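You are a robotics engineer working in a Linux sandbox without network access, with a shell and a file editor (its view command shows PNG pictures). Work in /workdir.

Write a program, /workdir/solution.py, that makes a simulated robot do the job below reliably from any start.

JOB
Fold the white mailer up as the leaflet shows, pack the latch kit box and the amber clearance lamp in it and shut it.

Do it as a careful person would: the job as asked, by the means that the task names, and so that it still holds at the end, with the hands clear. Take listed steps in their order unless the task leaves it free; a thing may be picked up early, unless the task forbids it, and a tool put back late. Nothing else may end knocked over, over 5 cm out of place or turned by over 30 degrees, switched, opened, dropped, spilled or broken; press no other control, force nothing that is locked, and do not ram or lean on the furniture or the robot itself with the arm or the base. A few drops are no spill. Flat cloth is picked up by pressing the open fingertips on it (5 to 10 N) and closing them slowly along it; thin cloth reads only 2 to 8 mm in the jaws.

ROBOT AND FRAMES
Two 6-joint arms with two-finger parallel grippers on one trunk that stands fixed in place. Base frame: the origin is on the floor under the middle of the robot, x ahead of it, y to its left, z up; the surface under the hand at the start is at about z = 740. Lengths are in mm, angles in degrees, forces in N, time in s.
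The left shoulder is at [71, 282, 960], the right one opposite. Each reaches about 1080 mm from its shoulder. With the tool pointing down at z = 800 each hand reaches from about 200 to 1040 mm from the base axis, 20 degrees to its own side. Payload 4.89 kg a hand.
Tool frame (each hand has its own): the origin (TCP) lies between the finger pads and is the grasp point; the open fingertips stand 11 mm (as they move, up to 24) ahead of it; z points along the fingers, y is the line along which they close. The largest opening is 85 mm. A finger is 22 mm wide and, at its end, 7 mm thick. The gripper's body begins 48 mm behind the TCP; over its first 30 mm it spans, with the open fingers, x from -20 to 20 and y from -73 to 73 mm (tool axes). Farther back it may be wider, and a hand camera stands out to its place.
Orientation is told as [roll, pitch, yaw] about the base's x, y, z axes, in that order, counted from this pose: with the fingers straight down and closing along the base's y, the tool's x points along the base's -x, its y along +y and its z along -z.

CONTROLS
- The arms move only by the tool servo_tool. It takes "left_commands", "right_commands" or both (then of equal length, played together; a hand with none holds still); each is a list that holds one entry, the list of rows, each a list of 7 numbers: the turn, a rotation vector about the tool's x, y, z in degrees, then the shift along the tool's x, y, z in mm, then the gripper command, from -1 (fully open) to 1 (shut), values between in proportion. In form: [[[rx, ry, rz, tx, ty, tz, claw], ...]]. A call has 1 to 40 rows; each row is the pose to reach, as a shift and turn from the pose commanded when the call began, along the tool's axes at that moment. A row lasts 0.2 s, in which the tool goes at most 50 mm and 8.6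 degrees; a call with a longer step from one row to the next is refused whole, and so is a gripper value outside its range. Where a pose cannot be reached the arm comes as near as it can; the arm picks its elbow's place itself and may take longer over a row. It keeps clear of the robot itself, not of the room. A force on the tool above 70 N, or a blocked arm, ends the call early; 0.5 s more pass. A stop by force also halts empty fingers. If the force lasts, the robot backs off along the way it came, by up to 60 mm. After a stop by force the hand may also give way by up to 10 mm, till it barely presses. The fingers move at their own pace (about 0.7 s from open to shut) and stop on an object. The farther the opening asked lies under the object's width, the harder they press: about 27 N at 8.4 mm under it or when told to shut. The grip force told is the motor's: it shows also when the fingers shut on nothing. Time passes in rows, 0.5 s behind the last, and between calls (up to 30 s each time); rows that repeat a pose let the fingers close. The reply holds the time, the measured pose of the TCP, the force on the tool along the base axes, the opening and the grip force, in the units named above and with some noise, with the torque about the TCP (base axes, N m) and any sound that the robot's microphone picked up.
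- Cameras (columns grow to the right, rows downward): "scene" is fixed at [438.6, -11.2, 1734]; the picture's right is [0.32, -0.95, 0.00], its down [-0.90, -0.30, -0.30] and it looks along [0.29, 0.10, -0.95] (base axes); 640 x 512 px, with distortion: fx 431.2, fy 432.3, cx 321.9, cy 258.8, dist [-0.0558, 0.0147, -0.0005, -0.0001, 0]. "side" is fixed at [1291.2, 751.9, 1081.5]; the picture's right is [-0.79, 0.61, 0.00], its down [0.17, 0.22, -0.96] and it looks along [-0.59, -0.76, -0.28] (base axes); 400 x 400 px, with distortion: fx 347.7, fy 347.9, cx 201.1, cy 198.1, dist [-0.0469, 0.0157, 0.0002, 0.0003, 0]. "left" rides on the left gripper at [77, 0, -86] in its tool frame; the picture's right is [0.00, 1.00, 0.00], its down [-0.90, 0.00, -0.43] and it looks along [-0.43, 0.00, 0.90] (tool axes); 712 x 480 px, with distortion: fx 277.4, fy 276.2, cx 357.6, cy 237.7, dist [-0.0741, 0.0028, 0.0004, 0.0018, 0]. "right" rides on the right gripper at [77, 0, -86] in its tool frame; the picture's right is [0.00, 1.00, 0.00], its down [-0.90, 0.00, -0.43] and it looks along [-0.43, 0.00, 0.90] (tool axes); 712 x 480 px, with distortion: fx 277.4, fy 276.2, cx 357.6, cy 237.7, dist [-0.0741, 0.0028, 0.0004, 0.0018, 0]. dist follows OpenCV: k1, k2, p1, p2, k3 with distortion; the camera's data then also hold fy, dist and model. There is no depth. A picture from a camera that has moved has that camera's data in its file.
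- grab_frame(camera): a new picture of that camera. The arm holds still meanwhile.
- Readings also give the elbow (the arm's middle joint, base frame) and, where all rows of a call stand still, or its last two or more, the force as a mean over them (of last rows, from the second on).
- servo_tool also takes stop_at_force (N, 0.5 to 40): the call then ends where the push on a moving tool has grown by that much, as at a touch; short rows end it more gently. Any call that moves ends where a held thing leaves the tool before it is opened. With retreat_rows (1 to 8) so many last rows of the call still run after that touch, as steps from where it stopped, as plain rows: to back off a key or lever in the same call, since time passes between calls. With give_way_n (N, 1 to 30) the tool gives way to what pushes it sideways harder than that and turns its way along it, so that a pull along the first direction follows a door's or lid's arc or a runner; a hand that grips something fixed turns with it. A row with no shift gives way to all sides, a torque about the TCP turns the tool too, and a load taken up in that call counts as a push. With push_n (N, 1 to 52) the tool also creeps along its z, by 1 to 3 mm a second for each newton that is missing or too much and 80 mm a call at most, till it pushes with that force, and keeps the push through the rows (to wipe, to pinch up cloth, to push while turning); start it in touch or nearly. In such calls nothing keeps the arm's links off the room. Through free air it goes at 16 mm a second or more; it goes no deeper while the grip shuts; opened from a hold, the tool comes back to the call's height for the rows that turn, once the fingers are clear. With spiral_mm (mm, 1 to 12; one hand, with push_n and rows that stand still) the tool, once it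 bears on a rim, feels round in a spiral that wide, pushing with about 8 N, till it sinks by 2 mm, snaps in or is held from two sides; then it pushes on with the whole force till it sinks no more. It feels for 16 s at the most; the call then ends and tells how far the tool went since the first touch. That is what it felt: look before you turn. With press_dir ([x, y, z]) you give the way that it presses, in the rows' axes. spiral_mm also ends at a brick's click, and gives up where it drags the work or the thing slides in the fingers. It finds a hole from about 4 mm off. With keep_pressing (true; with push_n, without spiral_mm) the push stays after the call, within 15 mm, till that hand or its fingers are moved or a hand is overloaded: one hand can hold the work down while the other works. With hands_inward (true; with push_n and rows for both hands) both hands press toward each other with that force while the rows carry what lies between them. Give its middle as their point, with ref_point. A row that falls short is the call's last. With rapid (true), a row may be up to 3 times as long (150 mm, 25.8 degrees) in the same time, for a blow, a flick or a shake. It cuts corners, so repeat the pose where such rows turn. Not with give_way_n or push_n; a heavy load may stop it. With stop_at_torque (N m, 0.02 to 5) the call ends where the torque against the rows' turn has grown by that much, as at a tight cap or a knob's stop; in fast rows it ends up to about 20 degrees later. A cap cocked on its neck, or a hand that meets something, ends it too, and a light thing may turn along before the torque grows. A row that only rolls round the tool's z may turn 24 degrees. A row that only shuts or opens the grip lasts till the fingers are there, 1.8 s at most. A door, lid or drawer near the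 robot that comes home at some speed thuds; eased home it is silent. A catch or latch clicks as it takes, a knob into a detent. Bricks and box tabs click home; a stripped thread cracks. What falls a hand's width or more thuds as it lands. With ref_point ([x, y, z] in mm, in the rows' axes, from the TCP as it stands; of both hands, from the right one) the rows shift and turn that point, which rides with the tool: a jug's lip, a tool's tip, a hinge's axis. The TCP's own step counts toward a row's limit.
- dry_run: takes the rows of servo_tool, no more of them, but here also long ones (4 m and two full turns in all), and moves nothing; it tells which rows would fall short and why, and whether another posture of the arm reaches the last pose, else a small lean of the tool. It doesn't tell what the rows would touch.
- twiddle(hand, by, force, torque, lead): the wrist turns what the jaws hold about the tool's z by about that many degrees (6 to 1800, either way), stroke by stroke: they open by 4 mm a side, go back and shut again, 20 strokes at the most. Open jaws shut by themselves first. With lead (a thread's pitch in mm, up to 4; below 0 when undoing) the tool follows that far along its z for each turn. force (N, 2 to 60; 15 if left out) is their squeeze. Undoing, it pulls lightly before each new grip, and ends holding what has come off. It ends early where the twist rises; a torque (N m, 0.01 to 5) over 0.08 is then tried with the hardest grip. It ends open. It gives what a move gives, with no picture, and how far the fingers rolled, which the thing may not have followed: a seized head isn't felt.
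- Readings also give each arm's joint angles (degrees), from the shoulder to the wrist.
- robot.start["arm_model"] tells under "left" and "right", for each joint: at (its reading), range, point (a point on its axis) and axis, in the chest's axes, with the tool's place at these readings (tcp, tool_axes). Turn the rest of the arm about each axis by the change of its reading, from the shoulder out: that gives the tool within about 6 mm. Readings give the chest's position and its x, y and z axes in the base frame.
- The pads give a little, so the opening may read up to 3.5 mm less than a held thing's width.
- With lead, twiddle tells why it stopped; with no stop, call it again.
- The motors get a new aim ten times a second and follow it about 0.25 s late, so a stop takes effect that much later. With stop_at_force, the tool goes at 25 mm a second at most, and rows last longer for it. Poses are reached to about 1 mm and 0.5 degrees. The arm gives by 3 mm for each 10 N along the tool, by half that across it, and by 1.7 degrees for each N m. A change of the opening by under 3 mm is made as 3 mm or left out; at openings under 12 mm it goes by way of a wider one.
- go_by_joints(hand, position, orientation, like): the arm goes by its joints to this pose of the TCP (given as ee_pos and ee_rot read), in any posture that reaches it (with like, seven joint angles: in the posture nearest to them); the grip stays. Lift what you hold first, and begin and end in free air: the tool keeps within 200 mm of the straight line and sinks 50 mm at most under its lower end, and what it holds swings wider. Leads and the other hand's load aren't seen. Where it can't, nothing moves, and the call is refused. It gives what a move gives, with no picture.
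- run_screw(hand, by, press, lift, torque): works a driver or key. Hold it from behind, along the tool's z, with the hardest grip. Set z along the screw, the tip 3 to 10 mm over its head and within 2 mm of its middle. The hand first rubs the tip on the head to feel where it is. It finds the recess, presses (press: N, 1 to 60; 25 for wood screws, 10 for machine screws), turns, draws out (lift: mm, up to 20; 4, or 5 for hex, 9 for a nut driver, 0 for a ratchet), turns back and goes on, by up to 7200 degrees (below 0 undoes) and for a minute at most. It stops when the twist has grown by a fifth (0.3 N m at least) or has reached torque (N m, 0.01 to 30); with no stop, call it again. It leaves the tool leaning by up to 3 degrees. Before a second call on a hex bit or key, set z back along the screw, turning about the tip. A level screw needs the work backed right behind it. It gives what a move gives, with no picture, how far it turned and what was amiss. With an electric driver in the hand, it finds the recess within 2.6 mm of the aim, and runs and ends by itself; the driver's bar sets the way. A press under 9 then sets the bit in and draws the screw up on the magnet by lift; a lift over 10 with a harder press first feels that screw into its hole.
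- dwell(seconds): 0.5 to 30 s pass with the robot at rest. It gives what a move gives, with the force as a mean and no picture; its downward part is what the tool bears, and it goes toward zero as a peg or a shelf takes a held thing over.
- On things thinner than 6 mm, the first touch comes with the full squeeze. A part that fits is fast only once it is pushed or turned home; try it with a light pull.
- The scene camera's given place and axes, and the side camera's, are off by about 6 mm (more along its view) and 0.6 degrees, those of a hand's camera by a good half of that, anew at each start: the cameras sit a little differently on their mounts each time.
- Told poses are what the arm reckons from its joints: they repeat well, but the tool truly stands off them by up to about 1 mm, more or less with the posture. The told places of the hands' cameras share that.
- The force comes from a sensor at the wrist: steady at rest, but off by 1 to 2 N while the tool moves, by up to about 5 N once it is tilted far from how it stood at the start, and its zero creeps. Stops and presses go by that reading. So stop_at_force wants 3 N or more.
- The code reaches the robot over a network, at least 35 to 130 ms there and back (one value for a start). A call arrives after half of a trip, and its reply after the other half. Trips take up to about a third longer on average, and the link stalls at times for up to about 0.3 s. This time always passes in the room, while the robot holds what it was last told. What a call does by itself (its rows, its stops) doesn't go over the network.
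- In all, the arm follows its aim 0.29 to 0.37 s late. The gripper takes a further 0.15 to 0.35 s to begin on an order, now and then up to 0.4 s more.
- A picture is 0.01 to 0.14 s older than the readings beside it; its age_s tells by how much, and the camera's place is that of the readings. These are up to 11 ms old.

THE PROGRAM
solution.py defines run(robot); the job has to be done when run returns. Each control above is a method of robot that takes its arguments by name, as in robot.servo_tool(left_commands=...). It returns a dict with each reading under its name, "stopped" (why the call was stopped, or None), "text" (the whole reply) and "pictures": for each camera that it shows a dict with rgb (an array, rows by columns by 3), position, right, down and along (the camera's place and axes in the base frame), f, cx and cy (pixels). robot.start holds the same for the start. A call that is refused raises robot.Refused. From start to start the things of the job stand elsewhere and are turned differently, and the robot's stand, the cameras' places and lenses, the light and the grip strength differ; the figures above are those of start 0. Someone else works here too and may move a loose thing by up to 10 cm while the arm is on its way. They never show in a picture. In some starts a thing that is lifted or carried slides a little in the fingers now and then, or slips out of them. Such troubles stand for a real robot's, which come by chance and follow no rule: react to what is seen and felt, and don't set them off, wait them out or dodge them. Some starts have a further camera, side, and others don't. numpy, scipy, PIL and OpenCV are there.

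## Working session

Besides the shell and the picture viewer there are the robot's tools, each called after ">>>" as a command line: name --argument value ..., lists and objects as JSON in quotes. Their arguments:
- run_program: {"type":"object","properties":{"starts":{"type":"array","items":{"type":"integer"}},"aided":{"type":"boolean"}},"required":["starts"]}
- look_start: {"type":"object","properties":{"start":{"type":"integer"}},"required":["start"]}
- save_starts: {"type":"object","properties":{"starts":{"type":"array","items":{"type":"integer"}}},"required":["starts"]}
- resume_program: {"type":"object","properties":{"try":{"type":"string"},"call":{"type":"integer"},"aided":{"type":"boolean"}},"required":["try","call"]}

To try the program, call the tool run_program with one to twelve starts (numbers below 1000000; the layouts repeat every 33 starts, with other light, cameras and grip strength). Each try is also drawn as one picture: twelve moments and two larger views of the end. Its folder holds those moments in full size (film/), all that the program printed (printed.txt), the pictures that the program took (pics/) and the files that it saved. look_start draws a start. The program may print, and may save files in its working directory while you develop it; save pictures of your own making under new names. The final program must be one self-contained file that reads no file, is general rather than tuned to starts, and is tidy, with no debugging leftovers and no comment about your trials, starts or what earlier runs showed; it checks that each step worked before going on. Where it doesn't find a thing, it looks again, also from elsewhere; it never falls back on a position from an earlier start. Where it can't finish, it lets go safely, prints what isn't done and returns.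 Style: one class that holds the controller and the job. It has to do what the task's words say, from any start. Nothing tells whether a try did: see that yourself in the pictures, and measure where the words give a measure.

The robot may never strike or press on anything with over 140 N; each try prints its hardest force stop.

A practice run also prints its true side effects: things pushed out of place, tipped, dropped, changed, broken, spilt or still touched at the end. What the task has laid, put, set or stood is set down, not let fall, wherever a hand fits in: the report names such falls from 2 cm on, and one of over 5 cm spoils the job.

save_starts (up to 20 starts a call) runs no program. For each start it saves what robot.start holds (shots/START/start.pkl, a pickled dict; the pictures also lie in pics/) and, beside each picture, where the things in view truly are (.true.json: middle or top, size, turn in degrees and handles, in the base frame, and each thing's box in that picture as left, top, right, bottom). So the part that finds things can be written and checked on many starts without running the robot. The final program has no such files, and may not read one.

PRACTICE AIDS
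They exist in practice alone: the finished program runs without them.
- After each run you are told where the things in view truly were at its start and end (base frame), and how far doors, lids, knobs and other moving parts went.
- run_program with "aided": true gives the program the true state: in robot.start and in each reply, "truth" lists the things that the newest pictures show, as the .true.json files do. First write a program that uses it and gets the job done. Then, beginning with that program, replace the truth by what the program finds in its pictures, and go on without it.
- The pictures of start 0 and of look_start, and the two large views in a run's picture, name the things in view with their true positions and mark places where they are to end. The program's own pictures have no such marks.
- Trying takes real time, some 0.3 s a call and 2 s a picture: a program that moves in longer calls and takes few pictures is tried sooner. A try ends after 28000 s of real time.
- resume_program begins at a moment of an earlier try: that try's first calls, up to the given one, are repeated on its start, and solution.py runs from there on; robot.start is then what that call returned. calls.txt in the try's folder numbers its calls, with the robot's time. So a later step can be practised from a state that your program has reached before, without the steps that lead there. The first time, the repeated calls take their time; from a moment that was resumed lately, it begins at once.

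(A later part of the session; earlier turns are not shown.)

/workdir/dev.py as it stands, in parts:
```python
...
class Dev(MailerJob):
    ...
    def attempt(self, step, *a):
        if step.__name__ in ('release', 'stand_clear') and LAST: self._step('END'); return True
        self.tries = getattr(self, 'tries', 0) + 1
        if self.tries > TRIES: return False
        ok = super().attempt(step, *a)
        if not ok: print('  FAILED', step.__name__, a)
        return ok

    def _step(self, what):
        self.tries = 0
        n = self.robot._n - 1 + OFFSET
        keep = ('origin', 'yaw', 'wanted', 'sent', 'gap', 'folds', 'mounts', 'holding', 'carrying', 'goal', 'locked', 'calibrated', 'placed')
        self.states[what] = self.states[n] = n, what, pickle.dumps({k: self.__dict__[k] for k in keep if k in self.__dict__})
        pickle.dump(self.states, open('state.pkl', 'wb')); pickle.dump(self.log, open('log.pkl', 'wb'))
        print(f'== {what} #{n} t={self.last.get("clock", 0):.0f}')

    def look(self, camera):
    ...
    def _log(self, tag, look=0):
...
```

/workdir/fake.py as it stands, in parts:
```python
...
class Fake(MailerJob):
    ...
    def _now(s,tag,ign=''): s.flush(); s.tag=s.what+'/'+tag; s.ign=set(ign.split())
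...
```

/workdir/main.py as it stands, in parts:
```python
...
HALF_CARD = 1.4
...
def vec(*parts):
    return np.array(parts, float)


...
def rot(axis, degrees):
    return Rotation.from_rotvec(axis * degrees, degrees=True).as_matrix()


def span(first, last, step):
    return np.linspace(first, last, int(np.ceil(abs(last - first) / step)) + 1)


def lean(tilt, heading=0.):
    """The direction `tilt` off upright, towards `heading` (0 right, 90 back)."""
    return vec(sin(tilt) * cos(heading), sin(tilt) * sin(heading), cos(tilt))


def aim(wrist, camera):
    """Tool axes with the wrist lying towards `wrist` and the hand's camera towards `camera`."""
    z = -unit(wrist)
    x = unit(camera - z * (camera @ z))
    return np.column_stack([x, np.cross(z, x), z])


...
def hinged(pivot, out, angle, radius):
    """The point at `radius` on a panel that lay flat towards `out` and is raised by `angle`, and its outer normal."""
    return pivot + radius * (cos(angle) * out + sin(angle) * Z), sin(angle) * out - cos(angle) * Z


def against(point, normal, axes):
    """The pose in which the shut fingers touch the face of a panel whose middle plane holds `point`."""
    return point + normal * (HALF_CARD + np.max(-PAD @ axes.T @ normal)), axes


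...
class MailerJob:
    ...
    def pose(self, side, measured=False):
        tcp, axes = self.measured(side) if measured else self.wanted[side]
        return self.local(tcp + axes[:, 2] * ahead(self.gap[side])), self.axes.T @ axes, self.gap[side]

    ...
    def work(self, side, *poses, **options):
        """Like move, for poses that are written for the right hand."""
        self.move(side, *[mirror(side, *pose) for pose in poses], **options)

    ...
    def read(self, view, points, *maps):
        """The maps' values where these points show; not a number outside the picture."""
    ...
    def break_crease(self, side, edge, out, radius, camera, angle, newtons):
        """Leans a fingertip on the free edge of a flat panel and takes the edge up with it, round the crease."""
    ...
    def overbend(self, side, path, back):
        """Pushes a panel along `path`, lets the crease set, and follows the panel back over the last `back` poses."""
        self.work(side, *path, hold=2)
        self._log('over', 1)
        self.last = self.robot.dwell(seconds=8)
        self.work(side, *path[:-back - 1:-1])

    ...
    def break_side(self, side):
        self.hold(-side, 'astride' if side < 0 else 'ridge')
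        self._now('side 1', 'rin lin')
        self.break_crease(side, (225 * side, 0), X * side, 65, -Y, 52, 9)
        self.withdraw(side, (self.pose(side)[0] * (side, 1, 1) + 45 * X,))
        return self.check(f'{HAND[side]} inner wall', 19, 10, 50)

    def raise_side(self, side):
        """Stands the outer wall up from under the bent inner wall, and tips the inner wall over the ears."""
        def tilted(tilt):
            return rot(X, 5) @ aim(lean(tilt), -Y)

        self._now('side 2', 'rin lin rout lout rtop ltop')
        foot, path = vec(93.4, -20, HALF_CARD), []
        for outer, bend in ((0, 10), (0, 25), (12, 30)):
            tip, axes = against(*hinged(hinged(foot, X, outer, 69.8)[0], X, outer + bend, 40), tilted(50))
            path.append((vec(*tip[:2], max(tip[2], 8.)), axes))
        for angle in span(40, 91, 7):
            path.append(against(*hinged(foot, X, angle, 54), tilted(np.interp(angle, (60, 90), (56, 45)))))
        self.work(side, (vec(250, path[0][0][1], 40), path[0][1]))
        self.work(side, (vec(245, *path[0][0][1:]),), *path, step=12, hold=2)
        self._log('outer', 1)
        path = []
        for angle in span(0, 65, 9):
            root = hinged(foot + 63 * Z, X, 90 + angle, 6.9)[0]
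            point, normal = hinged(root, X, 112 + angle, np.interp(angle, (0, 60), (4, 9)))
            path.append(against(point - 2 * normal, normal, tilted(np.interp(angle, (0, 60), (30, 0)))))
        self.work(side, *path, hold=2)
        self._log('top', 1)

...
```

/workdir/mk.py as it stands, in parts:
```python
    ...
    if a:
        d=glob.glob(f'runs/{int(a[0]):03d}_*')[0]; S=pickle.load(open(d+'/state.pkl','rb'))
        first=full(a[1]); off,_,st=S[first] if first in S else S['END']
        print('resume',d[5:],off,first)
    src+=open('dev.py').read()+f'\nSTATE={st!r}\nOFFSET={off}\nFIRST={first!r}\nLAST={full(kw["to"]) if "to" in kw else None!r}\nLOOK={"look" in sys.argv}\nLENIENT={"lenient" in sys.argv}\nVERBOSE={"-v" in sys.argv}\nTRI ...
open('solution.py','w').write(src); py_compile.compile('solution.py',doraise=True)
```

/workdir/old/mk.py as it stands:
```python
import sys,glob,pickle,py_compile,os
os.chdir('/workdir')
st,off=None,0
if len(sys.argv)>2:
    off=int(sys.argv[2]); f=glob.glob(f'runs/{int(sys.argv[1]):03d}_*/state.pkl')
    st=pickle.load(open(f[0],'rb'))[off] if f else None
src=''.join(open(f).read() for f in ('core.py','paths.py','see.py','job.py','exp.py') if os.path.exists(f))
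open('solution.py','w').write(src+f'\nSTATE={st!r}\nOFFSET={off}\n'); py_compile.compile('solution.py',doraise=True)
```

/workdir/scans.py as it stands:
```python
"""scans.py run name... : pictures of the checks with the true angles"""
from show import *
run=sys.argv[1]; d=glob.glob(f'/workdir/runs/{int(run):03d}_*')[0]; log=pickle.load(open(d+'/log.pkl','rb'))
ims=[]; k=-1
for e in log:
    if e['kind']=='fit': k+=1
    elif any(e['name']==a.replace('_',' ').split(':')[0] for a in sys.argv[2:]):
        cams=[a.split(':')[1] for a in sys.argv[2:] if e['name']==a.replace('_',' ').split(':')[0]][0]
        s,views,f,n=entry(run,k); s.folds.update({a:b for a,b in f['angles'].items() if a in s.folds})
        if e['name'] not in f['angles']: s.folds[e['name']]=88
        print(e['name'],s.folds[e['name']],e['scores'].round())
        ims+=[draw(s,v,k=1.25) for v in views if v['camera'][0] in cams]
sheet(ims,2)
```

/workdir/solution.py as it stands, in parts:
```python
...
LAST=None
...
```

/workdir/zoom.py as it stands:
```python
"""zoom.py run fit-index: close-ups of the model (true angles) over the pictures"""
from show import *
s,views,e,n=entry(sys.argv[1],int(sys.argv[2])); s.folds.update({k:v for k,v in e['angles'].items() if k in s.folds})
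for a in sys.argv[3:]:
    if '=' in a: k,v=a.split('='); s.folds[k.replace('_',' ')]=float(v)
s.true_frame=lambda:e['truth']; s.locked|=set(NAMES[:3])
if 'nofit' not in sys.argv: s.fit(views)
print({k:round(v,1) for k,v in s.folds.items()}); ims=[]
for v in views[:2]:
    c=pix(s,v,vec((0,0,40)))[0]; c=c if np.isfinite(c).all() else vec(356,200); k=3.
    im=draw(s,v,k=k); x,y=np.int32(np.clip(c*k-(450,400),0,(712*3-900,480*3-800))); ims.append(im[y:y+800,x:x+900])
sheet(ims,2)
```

```bash
cd /workdir; cat runs/043_start6/printed.txt | cut -c1-220 | head -130
```

```text
== choose a place #0 t=0
   fit [775.2 185.6] -161.0 moved [ 2.1 -2.3  1. ] n 363/0 sd 0.37 
   goal (array([650.,  -5., 740.]), -105.0) [0. 0. 0. 0. 0. 0. 0. 0.]
== lay the lamp aside #2 t=3
   seen amber clearance lamp (array([228.5, 139. ]), np.float64(19.5)) true (array([223.8, 139.2,   9. ]), np.float64(19.0), 0)
   grip l [ 211.4 -384.8  260.2] F[-0.4  0.  -0.4] g0.0 r [228.6 139.1   6.6] F[ 0.1 -0.3  1.3] g36.0 
   down l [ 211.4 -384.8  260.2] F[-0.9  0.3 -0.3] g0.0 r [444.7 165.6   6.8] F[-0.5 -0.3  1.2] g36.0 
== lay the blank ready #18 t=23
   fit [774.8 185.4] -160.9 moved [ 0.7 -0.6  0.1] n 367/0 sd 0.36 
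   drag [180.2 139.1   0. ] 55.9
   pressed l [-93.9 -48.8   3.6] F[ 1.1 -0.5 10.1] g0.0 r [ 95.2 128.4   4.6] F[1.9 0.5 9.5] g0.0 
   dragged l [182.3  47.1   3.7] F[-4.6 -1.   9.2] g0.0 r [146.8 302.    5.9] F[ 1.6 -5.8 12.5] g0.0 
   fit [666.6  41.2] -126.1 moved [-1.4  1.4 -1.2] n 370/0 sd 0.34 
   drag [47.1 13.8  0. ] 21.1
   pressed l [-118.4  -12.5    3.6] F[ 0.6 -0.4  8.1] g0.0 r [119.   91.2   4.8] F[ 1.1 -0.5  9.3] g0.0 
   dragged l [-52.3 -44.5   3.6] F[-3.6  2.8  8.9] g0.0 r [122.1 146.4   4.6] F[ 1.8 -4.8 10.9] g0.0 
   fit [655.6   4. ] -107.2 moved [ 1.2 -0.   1. ] n 369/0 sd 0.39 ERR [ 1.  -2.1] 0.0
   drag [10.3 -2.7 -0. ] 2.2
== check the cameras #57 t=91
   fit [655.4   3.7] -107.1 moved [-0.1  2.   0. ] n 356/0 sd 0.37 ERR [ 1.4 -2.2] 0.0
   fit [657.8   4.5] -107.3 moved [-1.5  2.  -0.2] n 2190/2 sd 0.13 ERR [-0.1 -0.5] -0.1
   mounts [-1.68, 1.94, -5.24, -0.17, 0.17, 0.27] [-0.99, 2.37, -2.37, -0.18, 0.13, 0.37] [-2.1, 4.36, -11.55, 0.2, -0.06, 0.16] 740.0215211464612
== raise the back wall #68 t=105
   held r [39.9 87.1  8.6] F[ 5.1 -5.5 23.5] g0.0 
   edge -2.7 -0.4
   edge l [ -35.1 -120.6   -0.1] F[-2.2 -5.6  0. ] g0.0 r [39.8 88.1  8.6] F[ 3.6 -2.1 22.8] g0.0 
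   arc l [-35.  -40.9 142.6] F[-2.2 -3.7  3.6] g0.0 r [39.6 89.5  8.7] F[ 1.9  2.6 21.9] g0.0 
   scan back wall: 20.0 lead 204 true 19.4 
   over l [  1.4 -44.3   6.5] F[-0.4 -1.1 23.6] g0.0 r [50.6 14.9 31.1] F[ 4.1 10.4 28.1] g0.0 
   scan back wall: 90.0 lead 204 true 91.3 Bwall=91/88 LBear=-28/-23 lid=-8/-5 RBear=-28/-23
== bend the front wall #122 t=212
   held l [-45.8 -15.2   9.8] F[ 0.2 -8.4 30. ] g0.0 
   edge -3.9 -0.1
   edge l [-46.4 -13.    9.7] F[-0.4 -0.4 27.3] g0.0 r [ -22.6 -118.8   -0.1] F[  2.3 -10.5   2.5] g0.0 
   arc l [-47.  -12.4   9.8] F[-1.   0.6 27.7] g0.0 r [-22.8 -84.4  51.4] F[ 0.9 -0.2  0.1] g0.0 
   fit [663.3   4.6] -106.3 moved [-1.1  4.7  1. ] n 411/6 sd 0.27 ERR [-0.4  0.2] 0.1
   scan front wall: 0.0 lead -210 true 0.2 Fwall=0/26
   scan front wall: 0.0 lead -259 true 0.2 Fwall=0/26
  FAILED break_front_wall ()
   edge -2.2 0.0
   edge l [-46.  -15.9   9.8] F[-1.5  1.2 27.5] g0.0 r [ -22.8 -121.6    0.1] F[ 0.1 -8.5 -0.1] g0.0 
   arc l [-46.  -15.4   9.8] F[-1.4  2.9 26.4] g0.0 r [-22.4 -90.2  53.7] F[ 2.5 -7.8  6.5] g0.0 
   scan front wall: 27.5 lead 242 true 26.6 
== raise the front wall #182 t=312
   held l [-184.1    1.3    6.3] F[ 3.7 -4.1 24.7] g69.3 
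   over l [-184.4    1.8    6.4] F[ 0.3 -0.3 23. ] g68.7 r [-50.4 -14.9  30. ] F[ 3.9 -7.3 23.4] g0.0 
   fit [666.1   4.4] -105.1 moved [-0.4  3.3  0.7] n 528/0 sd 0.22 ERR [-0.1 -0.4] -0.1
   scan front wall: 87.5 lead 173 true None 
== fold the right back ear #206 t=362
   over l [-184.5    0.9    6.5] F[ 0.6 -1.5 24.4] g68.7 r [62.  27.5 26.1] F[-0.  -0.7  0.1] g0.0 
   scan right back ear: 87.5 lead 21 true 87.1 
== fold the right front ear #214 t=386
   over l [-184.5    1.1    6.5] F[ 1.  -1.6 24.2] g68.7 r [ 64.6 -23.5  25.7] F[1.6 0.5 0.5] g0.0 
   scan right front ear: 85.0 lead 11 true 86.2 
== fold the left back ear #222 t=408
   !! stopped in row 3 (left hand): the held thing left the tool; the commanded pose is now the measured one
   held r [ 89.2 -18.1   1.8] F[ 1.6 -3.  25.8] g73.9 
   over l [-62.   28.4  27. ] F[-1.6 -0.2 -0.3] g0.0 r [ 89.  -17.7   1.6] F[ 2.  -3.  26.2] g73.9 
   scan left back ear: 85.0 lead 12 true None 
== fold the left front ear #247 t=455
   over l [-64.5 -23.3  25.2] F[-1.5  0.8 -1. ] g0.0 r [ 89.  -17.9   1.5] F[ 1.8 -2.6 25.8] g74.5 
   scan left front ear: 85.0 lead 4 true 86.8 
   scan left front ear: 82.5 lead 17 true 86.7 
== square the front wall #258 t=486
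   scan front wall: 90.0 lead 72 true 89.3 LFear=87/84
== square the back wall #263 t=495
   scan back wall: 92.5 lead 175 true 91.9 Bwall=92/89 LFear=87/83
== bend the left wall #268 t=506
   edge -2.2 -0.7
   edge l [-229.1    0.6   -0.3] F[-8.5  0.1  0. ] g0.0 r [ 88.8 -18.3   1.4] F[ 1.9 -1.8 25.7] g74.5 
   arc l [-200.9    0.6   52.2] F[-5.7 -0.3  5.3] g0.0 r [ 88.8 -18.4   1.4] F[ 1.7 -1.3 25.4] g74.5 
   scan left inner wall: 17.5 lead 51 true 18.4 LFear=87/83 RBear=87/89
== lock the left wall #287 t=532
   outer l [-98.2 -20.8  55.3] F[-2.7  0.1 -2.1] g0.0 r [ 88.8 -18.2   1.3] F[ 1.7 -1.4 25.4] g74.5 
   top l [-77.8 -19.9  70.7] F[-2.1  2.5  5.4] g0.0 r [ 89.  -18.1   1.2] F[ 2. -1. 25.] g74.5 
   open l [-76.4 -20.6  70.4] F[0.3 1.8 1.2] g62.3 r [ 89.  -18.1   1.2] F[ 2.  -1.3 25. ] g74.5 
   down l [-81.4 -20.9  25.5] F[0.9 1.9 1.1] g27.5 r [ 89.  -18.    1.2] F[ 1.8 -1.  24.8] g74.5 
   shut l [-90.1 -20.9  31.1] F[-2.7  1.4 -2.1] g9.3 r [ 88.6 -18.    1.3] F[ 1.2 -1.  25.3] g74.5 
   ** heard: click, click
   home l [-84.3 -20.5  63.6] F[ 1.4 -3.1 24.5] g0.0 r [ 88.9 -18.    1.3] F[ 1.3  0.2 24. ] g74.5 
   scan left outer wall: 87.0 lead 5 true None RBear=87/90
== bend the right wall #313 t=575
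   !! stopped in row 3 (right hand): the held thing left the tool; the commanded pose is now the measured one
   held l [-97.1 -14.   62.5] F[-1.2 -1.4 20.9] g51.6 
   edge -1.3 0.0
   edge l [-96.7 -13.9  62.4] F[-1.8 -1.5 20.5] g51.6 r [230.   -0.6  -0.1] F[9.2 0.8 1.2] g0.0 
   arc l [-96.7 -13.9  62.4] F[-1.6 -1.5 20.3] g51.6 r [201.5  -0.5  50.7] F[4.  0.5 3.5] g0.0 
   scan right inner wall: 20.0 lead 72 true 16.4 RFear=86/83 RIwall=16/19
== lock the right wall #350 t=624
   outer l [-98.4 -13.8  62.3] F[-5.4 -1.1 20.3] g51.9 r [ 98.4 -20.1  54.6] F[ 1.4 -0.4 -0.8] g0.0 
   top l [-98.1 -13.8  62.3] F[-4.5 -1.3 19.6] g51.9 r [ 78.1 -19.6  70.4] F[2.7 0.1 5.9] g0.0 
   open l [-98.  -13.8  62.3] F[-4.7 -1.1 19.6] g51.9 r [ 76.3 -20.   70.5] F[0.2 0.2 1.2] g62.3 
   down l [-97.9 -13.8  62.3] F[-4.1 -0.9 20. ] g51.9 r [ 81.9 -19.9  25.5] F[-2.4  1.2  0.5] g27.5 
   shut l [-96.9 -13.3  62.1] F[-1.8 -0.5 19.5] g51.6 r [ 90.5 -19.7  30.8] F[ 2.7  0.5 -0.2] g9.3 
   ** heard: click, click
   home l [-96.5 -13.6  62.1] F[-1.1  0.2 18.6] g51.6 r [ 84.2 -19.9  64. ] F[ 1.2 -3.3 24.1] g0.0 
   scan right outer wall: 87.0 lead 41 true None 
== pack the latch kit box #375 t=664
   !! stopped in row 3 (left hand): the held thing left the tool; the commanded pose is now the measured one
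   seen latch kit box (array([-446.4,  307.2]), np.float64(141.3)) true (array([-447.7,  307.7,    9. ]), np.float64(141.6), 0)
   grip l [-445.8  307.9   14.9] F[0.2 1.  2.6] g48.7 
   down l [-289.4  130.9   14.9] F[ 0.3  0.6 -0.2] g48.7 
   seen latch kit box (array([-286.9,  134.7]), np.float64(94.1)) true (array([-287.6,  135.4,    9. ]), np.float64(94.6), 0)
   grip l [-286.9  134.3    7. ] F[0.6 1.1 1.5] g48.1 
   seen latch kit box (array([-18. , -14.2]), np.float64(90.0)) true (array([-18.2, -13.4,  92. ]), np.float64(89.7), 0)
   down l [-18.3   2.4  10.1] F[1.1 0.9 1.1] g48.1 
   seen latch kit box (array([-42.5,   4.5]), np.float64(90.0)) true (array([-42.7,   3.7,  12. ]), np.float64(90.7), 0)
== pack the amber clearance lamp #422 t=722
   seen amber clearance lamp (array([ 182.1, -216. ]), np.float64(146.3)) true (array([ 181.9, -215.8,    9. ]), np.float64(146.7), 0)
   grip r [ 181.9 -216.2    7.2] F[-0.2  0.4  1.6] g36.0 
   seen amber clearance lamp (array([ 23.7, -16.8]), np.float64(90.0)) true (array([ 23.6, -15.8,  92. ]), np.float64(89.5), 0)
   down r [23.2  4.4 10.3] F[-1.   0.5  0.4] g36.0 
   seen amber clearance lamp (array([23. ,  4.5]), np.float64(90.0)) true (array([23. ,  4.8, 12. ]), np.float64(89.5), 0)
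== fold the right wing #444 t=751
   held l [-97.  -13.   62.4] F[-0.8 -2.3 21.4] g51.6 
   over l [-97.9 -13.4  61.8] F[-1.7 -2.9 20.5] g51.9 r [ 44.   32.  113.8] F[ 0.1 -0.7  0.2] g0.0 
   fit [667.2   3.4] -107.7 moved [ 1.5 -2.3 -2. ] n 402/10 sd 0.22 ERR [-0.1 -0.2] 0.1
   scan right wing: 92.5 lead 22 true 93.2 
== fold the left wing #468 t=788
   !! stopped in row 3 (left hand): the held thing left the tool; the commanded pose is now the measured one
   held r [ 96.3 -13.4  62.7] F[ 1.7 -2.4 24.1] g51.6 
   over l [-43.9  32.9 114.3] F[-0.1 -1.2  0.2] g0.0 r [ 96.4 -13.7  62.4] F[ 2.  -3.3 22.7] g51.6 
   scan left wing: 92.5 lead 6 true 94.6 
== fold the tuck flap #494 t=834
   pinched l [-34.7  70.1 193.3] F[-1.3  0.6  0.6] g2.9 r [ 97.3 -14.4  62. ] F[ 2.5 -2.  21.9] g51.6 
   over l [-34.7  60.9 174.5] F[ 1.6 -2.2  3.5] g2.9 r [ 97.2 -14.1  61.6] F[ 2.  -1.2 22. ] g51.6 
   scan tuck flap: 50.0 lead 7 true 48.9 
== shut the lid #505 t=865
   !! stopped in row 3 (right hand): the held thing left the tool; the commanded pose is now the measured one
   held r [ 96.2 -13.4  62.6] F[ 2.2 -1.8 23.8] g52.5 
```

View /workdir/runs/043_start6/film.png

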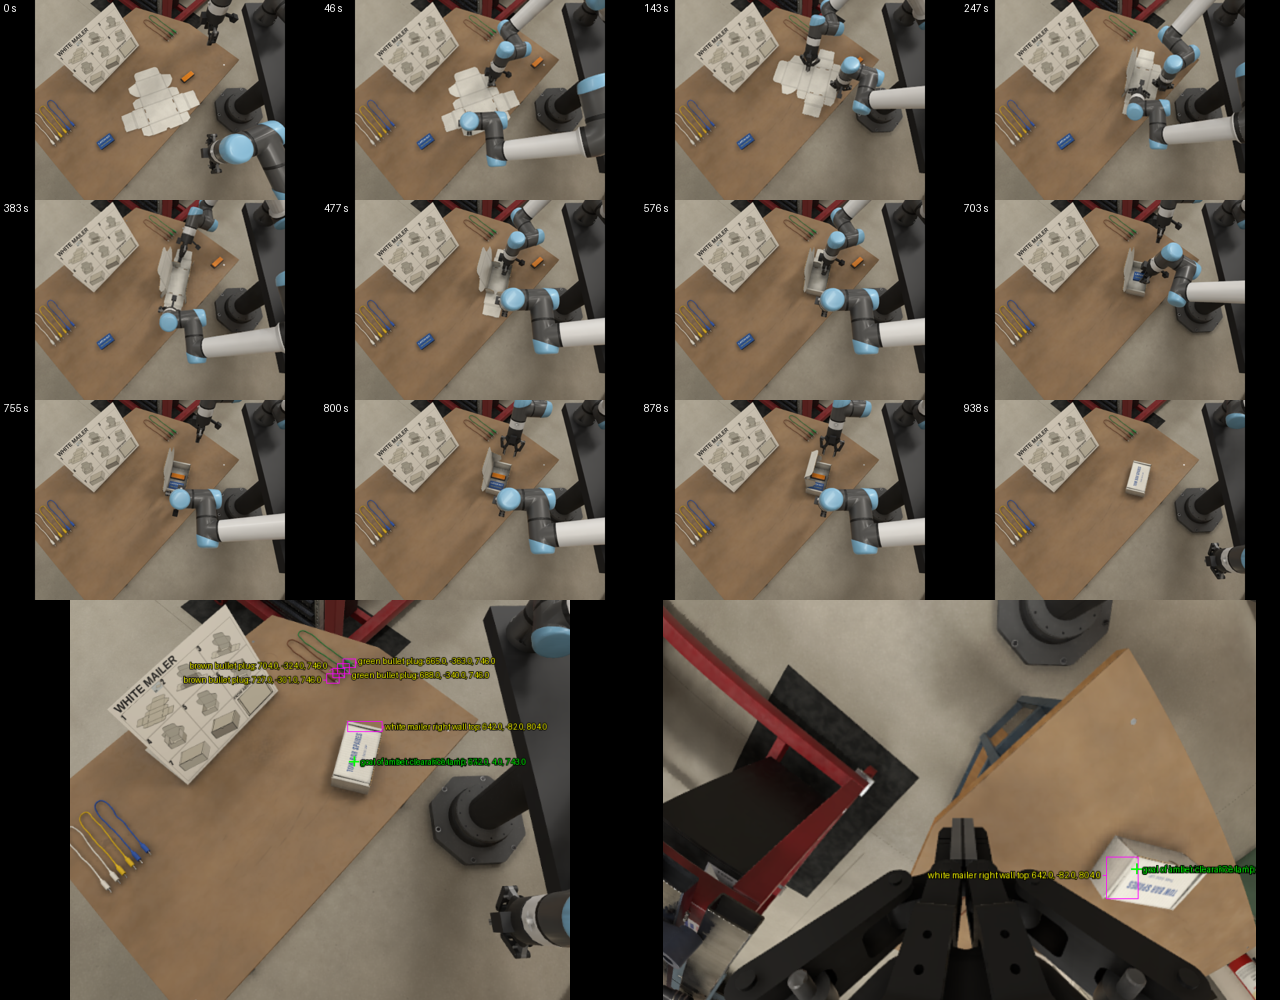

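View /workdir/runs/043_start2/film.png

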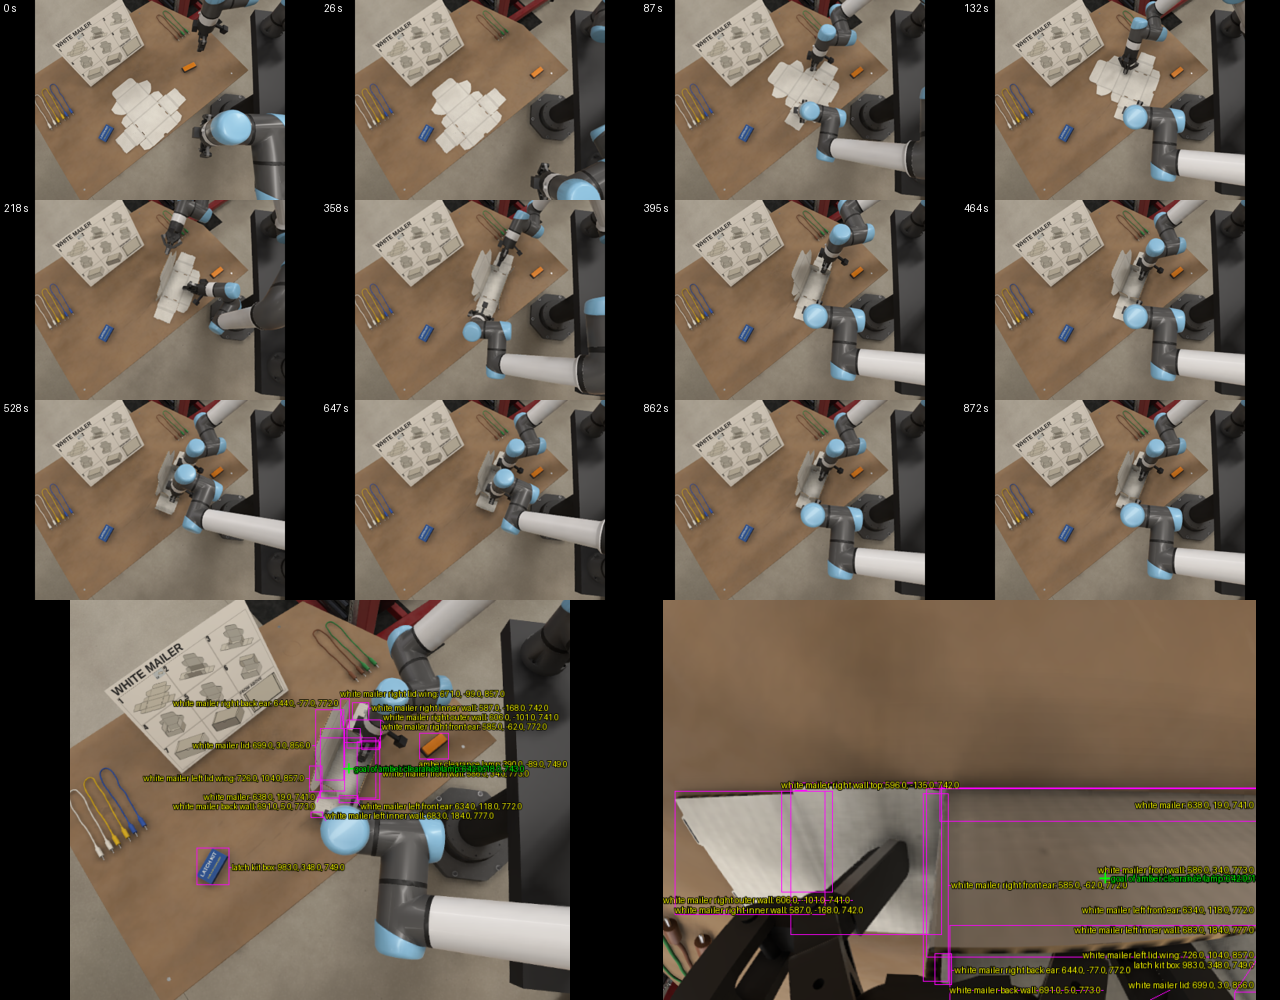

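```bash
cd /workdir; sed -n 268,290p runs/043_start2/calls.txt | cut -c1-250; cat mont.py; cat box.txt | head -40
```

```text
268 500.4 s grab_frame
269 500.5 s grab_frame
270 500.6 s grab_frame
271 503.1 s servo_tool
272 509.1 s servo_tool
273 512.4 s servo_tool
274 514.1 s servo_tool
275 516.8 s servo_tool
276 518.5 s servo_tool
277 523.1 s servo_tool
278 525.0 s servo_tool
279 526.7 s servo_tool
280 527.6 s servo_tool
281 529.0 s servo_tool
282 530.5 s servo_tool
283 532.0 s servo_tool
284 533.5 s servo_tool
285 535.1 s servo_tool
286 536.6 s servo_tool
287 538.5 s servo_tool
288 540.2 s servo_tool
289 541.8 s servo_tool
290 542.7 s servo_tool
import sys,cv2,numpy as np,glob
# mont.py run out cols scale pattern-or-names
run=glob.glob(f'/workdir/runs/{int(sys.argv[1]):03d}_*')[0]; cols=int(sys.argv[2]); sc=float(sys.argv[3])
fs=sorted(glob.glob(run+'/pics/*.png')); fs=[f for f in fs if '/000_' not in f]
sel=sys.argv[4] if len(sys.argv)>4 else ':'
if sel=='film': fs=sorted(glob.glob(run+'/film/*.png'))
elif ':' in sel: fs=eval(f'fs[{sel}]')
else: fs=[fs[int(k)] for k in sel.split(',')]
ims=[]
for f in fs:
    im=cv2.imread(f)
    if 'side' in f: im=cv2.resize(im[110:330,40:366],(712,480),interpolation=cv2.INTER_CUBIC)
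    if 'scene' in f and len(sys.argv)>5:
        x,y=map(int,sys.argv[5].split(',')); im=cv2.resize(im[y-100:y+100,x-148:x+148],(712,480),interpolation=cv2.INTER_CUBIC)
    c=np.zeros((480,712,3),'u1'); im=im[:480,:712]; c[:im.shape[0],:im.shape[1]]=im
    c=cv2.resize(c,None,fx=sc,fy=sc,interpolation=cv2.INTER_AREA); cv2.putText(c,f.split('/')[-1][:-4],(5,18),0,.6,(0,0,255),2); ims.append(c)
while len(ims)%cols: ims.append(ims[0]*0)
cv2.imwrite('/workdir/v/a.png',np.vstack([np.hstack(ims[i:i+cols]) for i in range(0,len(ims),cols)]))
s.pan.update(front=90,back=90,lfe=90,rfe=90,lbe=90,rbe=90,lout=90,rout=90,ltop=94,rtop=94,lin=86,rin=86,lid=-4)
s.quiet=True; s.play({HAND[k]:[(vec(270*k,-40,140),aim(lean(20,-90),-Y),0)] for k in (-1,1)}); s.flush(); s.quiet=False
```

```bash
cd /workdir; python3 - <<'E'
s=open('mk.py').read()
s=s.replace("d=glob.glob(f'runs/{int(a[0]):03d}_*')[0];","r,_,n=a[0].partition('/'); d=glob.glob(f'runs/{int(r):03d}_*{n and \"start\"+n}')[0];")
s=s.replace("src+=open('dev.py').read()+","src+=open('dev.py').read()+(open(kw['x']).read() if 'x' in kw else '')+")
open('mk.py','w').write(s)
import re
for f in ('mont.py',):
    s=open(f).read()
    s=s.replace("run=glob.glob(f'/workdir/runs/{int(sys.argv[1]):03d}_*')[0];","r,_,n=sys.argv[1].partition('/'); run=glob.glob(f'/workdir/runs/{int(r):03d}_*{n and \"start\"+n}')[0];")
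    open(f,'w').write(s)
s=open('dev.py').read()
s=s.replace("if step.__name__ in ('release', 'stand_clear') and LAST: self._step('END'); return True","if step.__name__ in ('release', 'stand_clear'):\n            if LAST: self._step('END'); return True\n            return super().attempt(step)")
open('dev.py','w').write(s)
E
grep -n "runs/" show.py zoom.py scans.py lib.py
cat > x1.py <<'E'

def raise_side(self, side):
        def tilted(tilt):
            return rot(X, 5) @ aim(lean(tilt), -Y)
        foot, path = vec(93.4, -20, HALF_CARD), []
        for outer, bend in ((0, 10), (0, 25), (12, 30)):
            tip, axes = against(*hinged(hinged(foot, X, outer, 69.8)[0], X, outer + bend, 40), tilted(50))
            path.append((vec(*tip[:2], max(tip[2], 8.)), axes))
        for angle in span(40, 91, 7):
            path.append(against(*hinged(foot, X, angle, 54), tilted(np.interp(angle, (60, 90), (56, 45)))))
        self.work(side, (vec(250, path[0][0][1], 40), path[0][1]))
        p0 = path[0][0]
        for p in [(vec(x, *p0[1:]),) for x in (245, 228, 220, 212)] + path[:6]:
            self.work(side, p, step=12, hold=2)
            self.T = {}
            for c in ('right', 'left', 'scene'): self.look(c)
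            self._log(str(p[0]))
            print('      ', [(n, t['now']) for n, t in self.T.items() if 'now' in t and 'left' in n and 'wall' in n])
        raise SystemExit
Dev.raise_side = raise_side
E
python3 mk.py 43/2 "lock the left" to="lock the left" x=x1.py tries=1
```

```text
show.py:5:    d=glob.glob(f'/workdir/runs/{int(run):03d}_*')[0]; log=[e for e in pickle.load(open(d+'/log.pkl','rb')) if e['kind']=='fit']
scans.py:3:run=sys.argv[1]; d=glob.glob(f'/workdir/runs/{int(run):03d}_*')[0]; log=pickle.load(open(d+'/log.pkl','rb'))
resume 043_start2 270 lock the left wall
```

>>> resume_program --try "043_start2" --call 270 --aided true

```text
start 2: the program ran to its end; ended at 521 s after 41 calls; force stops 0; side effects: ml box is still touched; ml box right side is still touched; ml box left inner is still touched; picture: runs/044_start2/film.png
truly, at the start (base frame, mm): white mailer middle [745.0, 240.0, 741.0], turned -131.0 degrees; latch kit box middle [983.0, 348.0, 749.0], turned -110.0 degrees; white mailer inside top [748.0, 237.0, 743.0], turned -131.0 degrees; amber clearance lamp middle [561.0, -103.0, 749.0], turned -145.0 degrees; brown bullet plug middle [656.0, -301.0, 746.0], turned 45.0 degrees; white mailer right inner wall middle [618.0, 93.0, 741.0], turned to 0.0 degrees (shut 90.0, open 0.0); brown bullet plug middle [634.0, -324.0, 746.0], turned 45.0 degrees; white mailer right front ear middle [607.0, 209.0, 741.0], turned to -0.0 degrees (shut 90.0, open 0.0); green bullet plug middle [617.0, -340.0, 746.0], turned 45.0 degrees; white mailer front wall middle [681.0, 296.0, 741.0], turned to 0.0 degrees (shut 90.0, open 0.0); white mailer right wall top middle [640.0, 119.0, 741.0], turned to 0.0 degrees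 (shut 90.0, open 0.0); green bullet plug middle [595.0, -363.0, 746.0], turned 45.0 degrees; white mailer right back ear middle [734.0, 99.0, 741.0], turned to 0.0 degrees (shut 90.0, open 0.0); white mailer right outer wall middle [663.0, 146.0, 741.0], turned to -0.0 degrees (shut 90.0, open 0.0); white mailer left front ear middle [756.0, 381.0, 741.0], turned to -0.0 degrees (shut 90.0, open 0.0); white mailer right lid wing middle [804.0, 49.0, 741.0], turned to 0.0 degrees (shut 90.0, open 0.0)
truly, at the end (base frame, mm): white mailer middle [636.0, 13.0, 741.0], turned -105.0 degrees; latch kit box middle [983.0, 348.0, 749.0], turned -110.0 degrees; white mailer inside top [640.0, 12.0, 743.0], turned -105.0 degrees; amber clearance lamp middle [390.0, -89.0, 749.0], turned -134.0 degrees; white mailer right front ear middle [584.0, -68.0, 771.0], turned to 84.4 degrees (shut 90.0, open 0.0); white mailer left inner wall middle [672.0, 151.0, 777.0], turned to 110.4 degrees (shut 90.0, open 0.0); white mailer left wall top middle [677.0, 167.0, 752.0], turned to 9.7 degrees (shut 90.0, open 0.0); white mailer right outer wall middle [604.0, -108.0, 741.0], turned to -0.0 degrees (shut 90.0, open 0.0); white mailer right back ear middle [642.0, -83.0, 772.0], turned to 87.1 degrees (shut 90.0, open 0.0); white mailer left outer wall middle [668.0, 134.0, 746.0], turned to 8.5 degrees (shut 90.0, open 0.0); white mailer left front ear middle [630.0, 109.0, 772.0], turned to 86.9 degrees (shut 90.0, open 0.0); white mailer right wall top middle [596.0, -141.0, 741.0], turned to 0.5 degrees (shut 90.0, open 0.0); white mailer front wall middle [584.0, 27.0, 773.0], turned to 90.2 degrees (shut 90.0, open 0.0); white mailer left back ear middle [689.0, 94.0,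 772.0], turned to 87.0 degrees (shut 90.0, open 0.0); white mailer back wall middle [689.0, -1.0, 773.0], turned to 89.7 degrees (shut 90.0, open 0.0); white mailer right inner wall middle [587.0, -175.0, 742.0], turned to 0.0 degrees (shut 90.0, open 0.0)
truly, parts that move: white mailer right inner wall turns from 90 (shut) to 0 (open) degrees: 0 at the start, 0 to 0 on the way, 0 at the end; white mailer right front ear turns from 90 (shut) to 0 (open) degrees: -0 at the start, -43.3 to 144 on the way, 84.4 at the end; white mailer front wall turns from 90 (shut) to 0 (open) degrees: 0 at the start, 0 to 152.4 on the way, 90.2 at the end; white mailer right wall top turns from 90 (shut) to 0 (open) degrees: 0 at the start, -0.1 to 0.5 on the way, 0.5 at the end; white mailer right back ear turns from 90 (shut) to 0 (open) degrees: 0 at the start, -45.4 to 147.2 on the way, 87.1 at the end; white mailer right outer wall turns from 90 (shut) to 0 (open) degrees: -0 at the start, -0 to 2.6 on the way, -0 at the end; white mailer left front ear turns from 90 (shut) to 0 (open) degrees: -0 at the start, -43.3 to 146.5 on the way, 86.9 at the end; white mailer right lid wing turns from 90 (shut) to 0 (open) degrees: 0 at the start, 0 to 1.5 on the way, 1.2 at the end
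== lock the left wall #270 t=501
   [245. -20.   8.] l [-245.4  -20.1    8.3] F[-2.4  0.2  0. ] g0.0 r [ 89.  -18.4   2. ] F[ 0.8 -0.9 25.4] g72.8 
       [('left inner wall', 17.6), ('left wall top', -0.9), ('left outer wall', 0.1)]
   [228. -20.   8.] l [-228.4  -20.3    8. ] F[-2.9  0.3 -0.3] g0.0 r [ 89.  -18.4   2. ] F[ 1.1 -0.8 24.9] g72.8 
       [('left inner wall', 17.6), ('left wall top', -0.9), ('left outer wall', 0.1)]
   [220. -20.   8.] l [-226.1  -20.    10.4] F[-15.4  -1.6   3.6] g0.0 r [ 89.  -18.3   2. ] F[ 1.5 -0.1 25.4] g72.8 
       [('left inner wall', 19.6), ('left wall top', -0.3), ('left outer wall', -0.0)]
   [212. -20.   8.] l [-221.   -18.9   11.5] F[-22.7  -1.    6.7] g0.0 r [ 91.  -18.3   1.5] F[ 5.7  0.2 25.9] g72.8 
       [('left inner wall', 20.9), ('left wall top', -0.4), ('left outer wall', -0.0)]
   [205.4 -20.    8. ] l [-215.9  -18.7   13.1] F[-25.6  -0.4   8.2] g0.0 r [ 92.2 -18.4   1.7] F[ 7.7 -0.2 26.6] g72.8 
       [('left inner wall', 22.4), ('left wall top', -0.4), ('left outer wall', -0.0)]
   [206.2 -20.    8. ] l [-216.4  -18.7   12.1] F[-24.2  -0.4   7.5] g0.0 r [ 92.3 -18.3   1.7] F[ 7.9 -0.2 27.2] g72.8 
       [('left inner wall', 21.5), ('left wall top', -0.5), ('left outer wall', -0.0)]
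   [201. -20.  32.] l [-203.9  -19.    33.5] F[-8.6  2.6  3. ] g0.0 r [ 92.3 -18.3   1.7] F[ 7.4 -0.5 26.9] g72.8 
       [('left inner wall', 36.9), ('left wall top', 5.6), ('left outer wall', -0.1)]
   [143.7 -20.   25.5] l [-146.   -19.5   26. ] F[-8.2  0.8  0.5] g0.0 r [ 92.3 -18.3   1.7] F[ 7.5 -0.9 27.2] g72.8 
       [('left inner wall', 103.9), ('left wall top', 13.4), ('left outer wall', 7.8)]
   [140.  -20.   31.6] l [-141.6  -19.8   31.8] F[-7.1  0.4  0.5] g0.0 r [ 92.2 -18.3   1.7] F[ 7.1 -0.7 27.2] g72.8 
       [('left inner wall', 106.9), ('left wall top', 12.6), ('left outer wall', 10.5)]
   [135.4 -20.   37.3] l [-136.1  -19.6   37.6] F[-4.9  0.2 -0.3] g0.0 r [ 92.2 -18.3   1.7] F[ 7.  -1.2 27.2] g72.8 
       [('left inner wall', 110.4), ('left wall top', 9.7), ('left outer wall', 8.5)]
```

```bash
cd /workdir; python3 - <<'E'
s=open('main.py').read()
old=s[s.index("        self._now('side 2'"):s.index("        self._log('outer', 1)")]
new='''        foot, crease, tip = vec(93.4, -20, HALF_CARD), vec(163.2, -20, HALF_CARD), vec(206, -20, 7.5)
        for _ in range(3):
            self.work(side, (tip + vec(44, 0, 45), tilted(50)))
            self.work(side, (tip + 39 * X,), step=12, hold=1)
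            self.work(side, (tip,), step=5, stop_at_force=12)
            self._log('under', 1)
            if not self.last['stopped']:
                break
            caught = self.pose(side)[0] * (side, 1, 1) - crease
            self.overbend(side, [(crease + rot(-Y, angle) @ caught,) for angle in span(0, 48, 6)], 5)
        else:
            raise RuntimeError('the finger does not get under the side wall')
        path = [against(*hinged(hinged(foot, X, 12, 69.8)[0], X, 42, 40), tilted(50))]
        for angle in span(40, 91, 7):
            path.append(against(*hinged(foot, X, angle, 54), tilted(np.interp(angle, (60, 90), (56, 45)))))
        self.work(side, *path, step=12, hold=2)
'''
s=s.replace(old,new)
s=s.replace("self.break_crease(side, (225 * side, 0), X * side, 65, -Y, 52, 9)","self.break_crease(side, (225 * side, 0), X * side, 65, -Y, 62, 9)")
s=s.replace("inner wall', 19, 10, 50)","inner wall', 27, 12, 55)")
open('main.py','w').write(s)
E
python3 mk.py 43/2 "lock the left" to="lock the left" tries=1 look
```

```text
resume 043_start2 270 lock the left wall
```

>>> resume_program --try "043_start2" --call 270 --aided true

```text
start 2: the program ran to its end; ended at 650 s after 130 calls; force stops 0; side effects: ml box is still touched; ml box right side is still touched; picture: runs/045_start2/film.png
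truly, at the start (base frame, mm): white mailer middle [745.0, 240.0, 741.0], turned -131.0 degrees; latch kit box middle [983.0, 348.0, 749.0], turned -110.0 degrees; white mailer inside top [748.0, 237.0, 743.0], turned -131.0 degrees; amber clearance lamp middle [561.0, -103.0, 749.0], turned -145.0 degrees; brown bullet plug middle [656.0, -301.0, 746.0], turned 45.0 degrees; white mailer right inner wall middle [618.0, 93.0, 741.0], turned to 0.0 degrees (shut 90.0, open 0.0); brown bullet plug middle [634.0, -324.0, 746.0], turned 45.0 degrees; white mailer right front ear middle [607.0, 209.0, 741.0], turned to -0.0 degrees (shut 90.0, open 0.0); green bullet plug middle [617.0, -340.0, 746.0], turned 45.0 degrees; white mailer front wall middle [681.0, 296.0, 741.0], turned to 0.0 degrees (shut 90.0, open 0.0); white mailer right wall top middle [640.0, 119.0, 741.0], turned to 0.0 degrees (shut 90.0, open 0.0); green bullet plug middle [595.0, -363.0, 746.0], turned 45.0 degrees; white mailer right back ear middle [734.0, 99.0, 741.0], turned to 0.0 degrees (shut 90.0, open 0.0); white mailer right outer wall middle [663.0, 146.0, 741.0], turned to -0.0 degrees (shut 90.0, open 0.0); white mailer left front ear middle [756.0, 381.0, 741.0], turned to -0.0 degrees (shut 90.0, open 0.0); white mailer right lid wing middle [804.0, 49.0, 741.0], turned to 0.0 degrees (shut 90.0, open 0.0)
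truly, at the end (base frame, mm): white mailer middle [639.0, 21.0, 741.0], turned -105.0 degrees; latch kit box middle [983.0, 348.0, 749.0], turned -110.0 degrees; white mailer inside top [643.0, 20.0, 743.0], turned -105.0 degrees; amber clearance lamp middle [390.0, -89.0, 749.0], turned -134.0 degrees; white mailer right front ear middle [586.0, -61.0, 772.0], turned to 84.4 degrees (shut 90.0, open 0.0); white mailer right outer wall middle [607.0, -100.0, 741.0], turned to -0.0 degrees (shut 90.0, open 0.0); white mailer right back ear middle [648.0, -76.0, 774.0], turned to 87.1 degrees (shut 90.0, open 0.0); white mailer right wall top middle [598.0, -134.0, 741.0], turned to 0.6 degrees (shut 90.0, open 0.0); white mailer front wall middle [586.0, 35.0, 773.0], turned to 89.0 degrees (shut 90.0, open 0.0); white mailer right inner wall middle [589.0, -167.0, 742.0], turned to -0.0 degrees (shut 90.0, open 0.0); white mailer back wall middle [695.0, 6.0, 773.0], turned to 83.3 degrees (shut 90.0, open 0.0); white mailer right lid wing middle [683.0, -100.0, 855.0], turned to 1.0 degrees (shut 90.0, open 0.0); white mailer left inner wall middle [677.0, 164.0, 801.0], turned to 1.3 degrees (shut 90.0, open 0.0); white mailer lid middle [710.0, 2.0, 855.0], turned to -7.1 degrees (shut 90.0, open 0.0); white mailer left wall top middle [678.0, 168.0, 767.0], turned to 74.9 degrees (shut 90.0, open 0.0); white mailer left lid wing middle [737.0, 104.0, 855.0], turned to 1.1 degrees (shut 90.0, open 0.0)
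truly, parts that move: white mailer right inner wall turns from 90 (shut) to 0 (open) degrees: 0 at the start, 0 to 0 on the way, -0 at the end; white mailer right front ear turns from 90 (shut) to 0 (open) degrees: -0 at the start, -0 to 84.5 on the way, 84.4 at the end; white mailer front wall turns from 90 (shut) to 0 (open) degrees: 0 at the start, 0 to 91.4 on the way, 89 at the end; white mailer right wall top turns from 90 (shut) to 0 (open) degrees: 0 at the start, 0 to 0.6 on the way, 0.6 at the end; white mailer right back ear turns from 90 (shut) to 0 (open) degrees: 0 at the start, 0 to 87.2 on the way, 87.1 at the end; white mailer right outer wall turns from 90 (shut) to 0 (open) degrees: -0 at the start, -0.1 to 0.2 on the way, -0 at the end; white mailer left front ear turns from 90 (shut) to 0 (open) degrees: -0 at the start, -0 to 160.8 on the way, 79.4 at the end; white mailer right lid wing turns from 90 (shut) to 0 (open) degrees: 0 at the start, 0 to 1.2 on the way, 1 at the end
F[-3.2  0.4 -0.5] g0.0 r [ 89.  -18.1   2.5] F[ 2.1 -4.9 33. ] g72.5 LFear=87/82 LIwall=25/16
   outer l [-102.9  -19.3   64. ] F[-11.5  -2.2  21.3] g0.0 r [ 89.2 -17.9   2.6] F[ 2.6 -3.1 31.7] g72.5 Fwall=75/89 LBear=160/85 LFear=161/82 LOwall=70/0 LWtop=117/0
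   top l [-78.3 -19.7  71.9] F[-0.7  0.6  6.8] g0.0 r [ 89.6 -17.8   2.5] F[ 1.9 -2.5 32.2] g72.5 Fwall=75/89 LBear=101/85 LFear=100/82 LIwall=30/16 LOwall=48/0 LWtop=85/0
   open l [-77.3 -20.8  70.7] F[-0.7 -0.2  0.4] g62.3 r [ 89.6 -17.7   2.5] F[ 1.8 -2.4 32. ] g72.5 Fwall=81/89 LBear=92/85 LFear=92/82 LIwall=28/16 LOwall=41/0 LWtop=76/0
   down l [-86.  -19.6  56. ] F[-11.7 -12.   63.7] g37.1 r [ 89.5 -17.6   2.4] F[ 1.7 -0.7 29.9] g72.8 Fwall=82/89 LBear=122/85 LFear=121/82 LIwall=-8/16 LOwall=46/0 LWtop=123/0
   shut l [-99.8 -19.4  50.8] F[-24.2  -8.7  40. ] g24.1 r [ 89.8 -17.5   2.3] F[ 1.5 -0.2 31.1] g72.8 Fwall=84/89 LBear=92/85 LFear=88/82 LIwall=-19/16 LOwall=26/0 LWtop=139/0
   !! stopped in row 3 (left hand): the held thing left the tool; the commanded pose is now the measured one
   home l [-85.9 -15.7  59.6] F[-0.7  7.6 18.3] g0.0 r [ 89.1 -17.3   2.3] F[ 2.3 -0.9 31.6] g73.1 LBear=92/85 LFear=93/82 LIwall=3/16 LOwall=23/0 LWtop=81/0
   down l [-82.2 -20.4  26.4] F[-0.5 -0.1 -0.3] g27.5 r [ 89.  -17.4   2.3] F[ 2.1 -1.5 32. ] g73.1 Bwall=83/90 Fwall=86/89 LBear=92/85 LFear=92/82 LIwall=3/16 LOwall=20/0 LWtop=79/0
   shut l [-89.4 -20.4  31.9] F[ 2.9 -1.  -1.7] g3.2 r [ 88.8 -17.2   2.4] F[ 2.  -1.4 32. ] g73.1 Fwall=85/89 LBear=92/85 LFear=89/82 LIwall=3/16 LOwall=20/0 LWtop=78/0
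   home l [-85.4 -19.3  54.6] F[-0.6  1.9  6.1] g0.0 r [ 88.7 -17.1   2.4] F[ 1.2 -0.7 31.7] g72.8 LBear=92/85 LFear=80/82 LIwall=1/16 LOwall=17/0 LWtop=75/0
   down l [-81.9 -20.5  26.7] F[-0.5 -0.1 -0.2] g27.3 r [ 88.7 -17.1   2.4] F[ 1.6 -0.7 32.1] g72.8 Bwall=83/90 LBear=92/85 LIwall=1/16 LOwall=20/0 LWtop=75/0
   shut l [-89.1 -20.8  31.4] F[ 1.  -2.1 -0.3] g3.2 r [ 88.7 -17.1   2.5] F[ 1.7 -0.8 32.3] g72.8 LBear=92/85 LFear=90/82 LIwall=1/16 LOwall=20/0 LWtop=75/0
   home l [-84.7 -19.4  55. ] F[1.  1.6 7.1] g0.0 r [ 88.5 -17.3   2.6] F[ 0.8 -0.6 31.6] g72.5 LBear=92/85 LIwall=1/16 LOwall=18/0 LWtop=75/0
   scan left outer wall: 17.4 lead -76 true None LIwall=1/87 LWtop=75/93 Lwing=1/-2 lid=-7/-3 Rwing=1/-5
   scan left outer wall: 17.4 lead -140 true None LIwall=1/87 LWtop=75/93 Lwing=1/-2 lid=-7/-3 Rwing=1/-5
  FAILED roll_side (-1,)
Not done: lock the left wall
== END #400 t=650
== END #400 t=650
```

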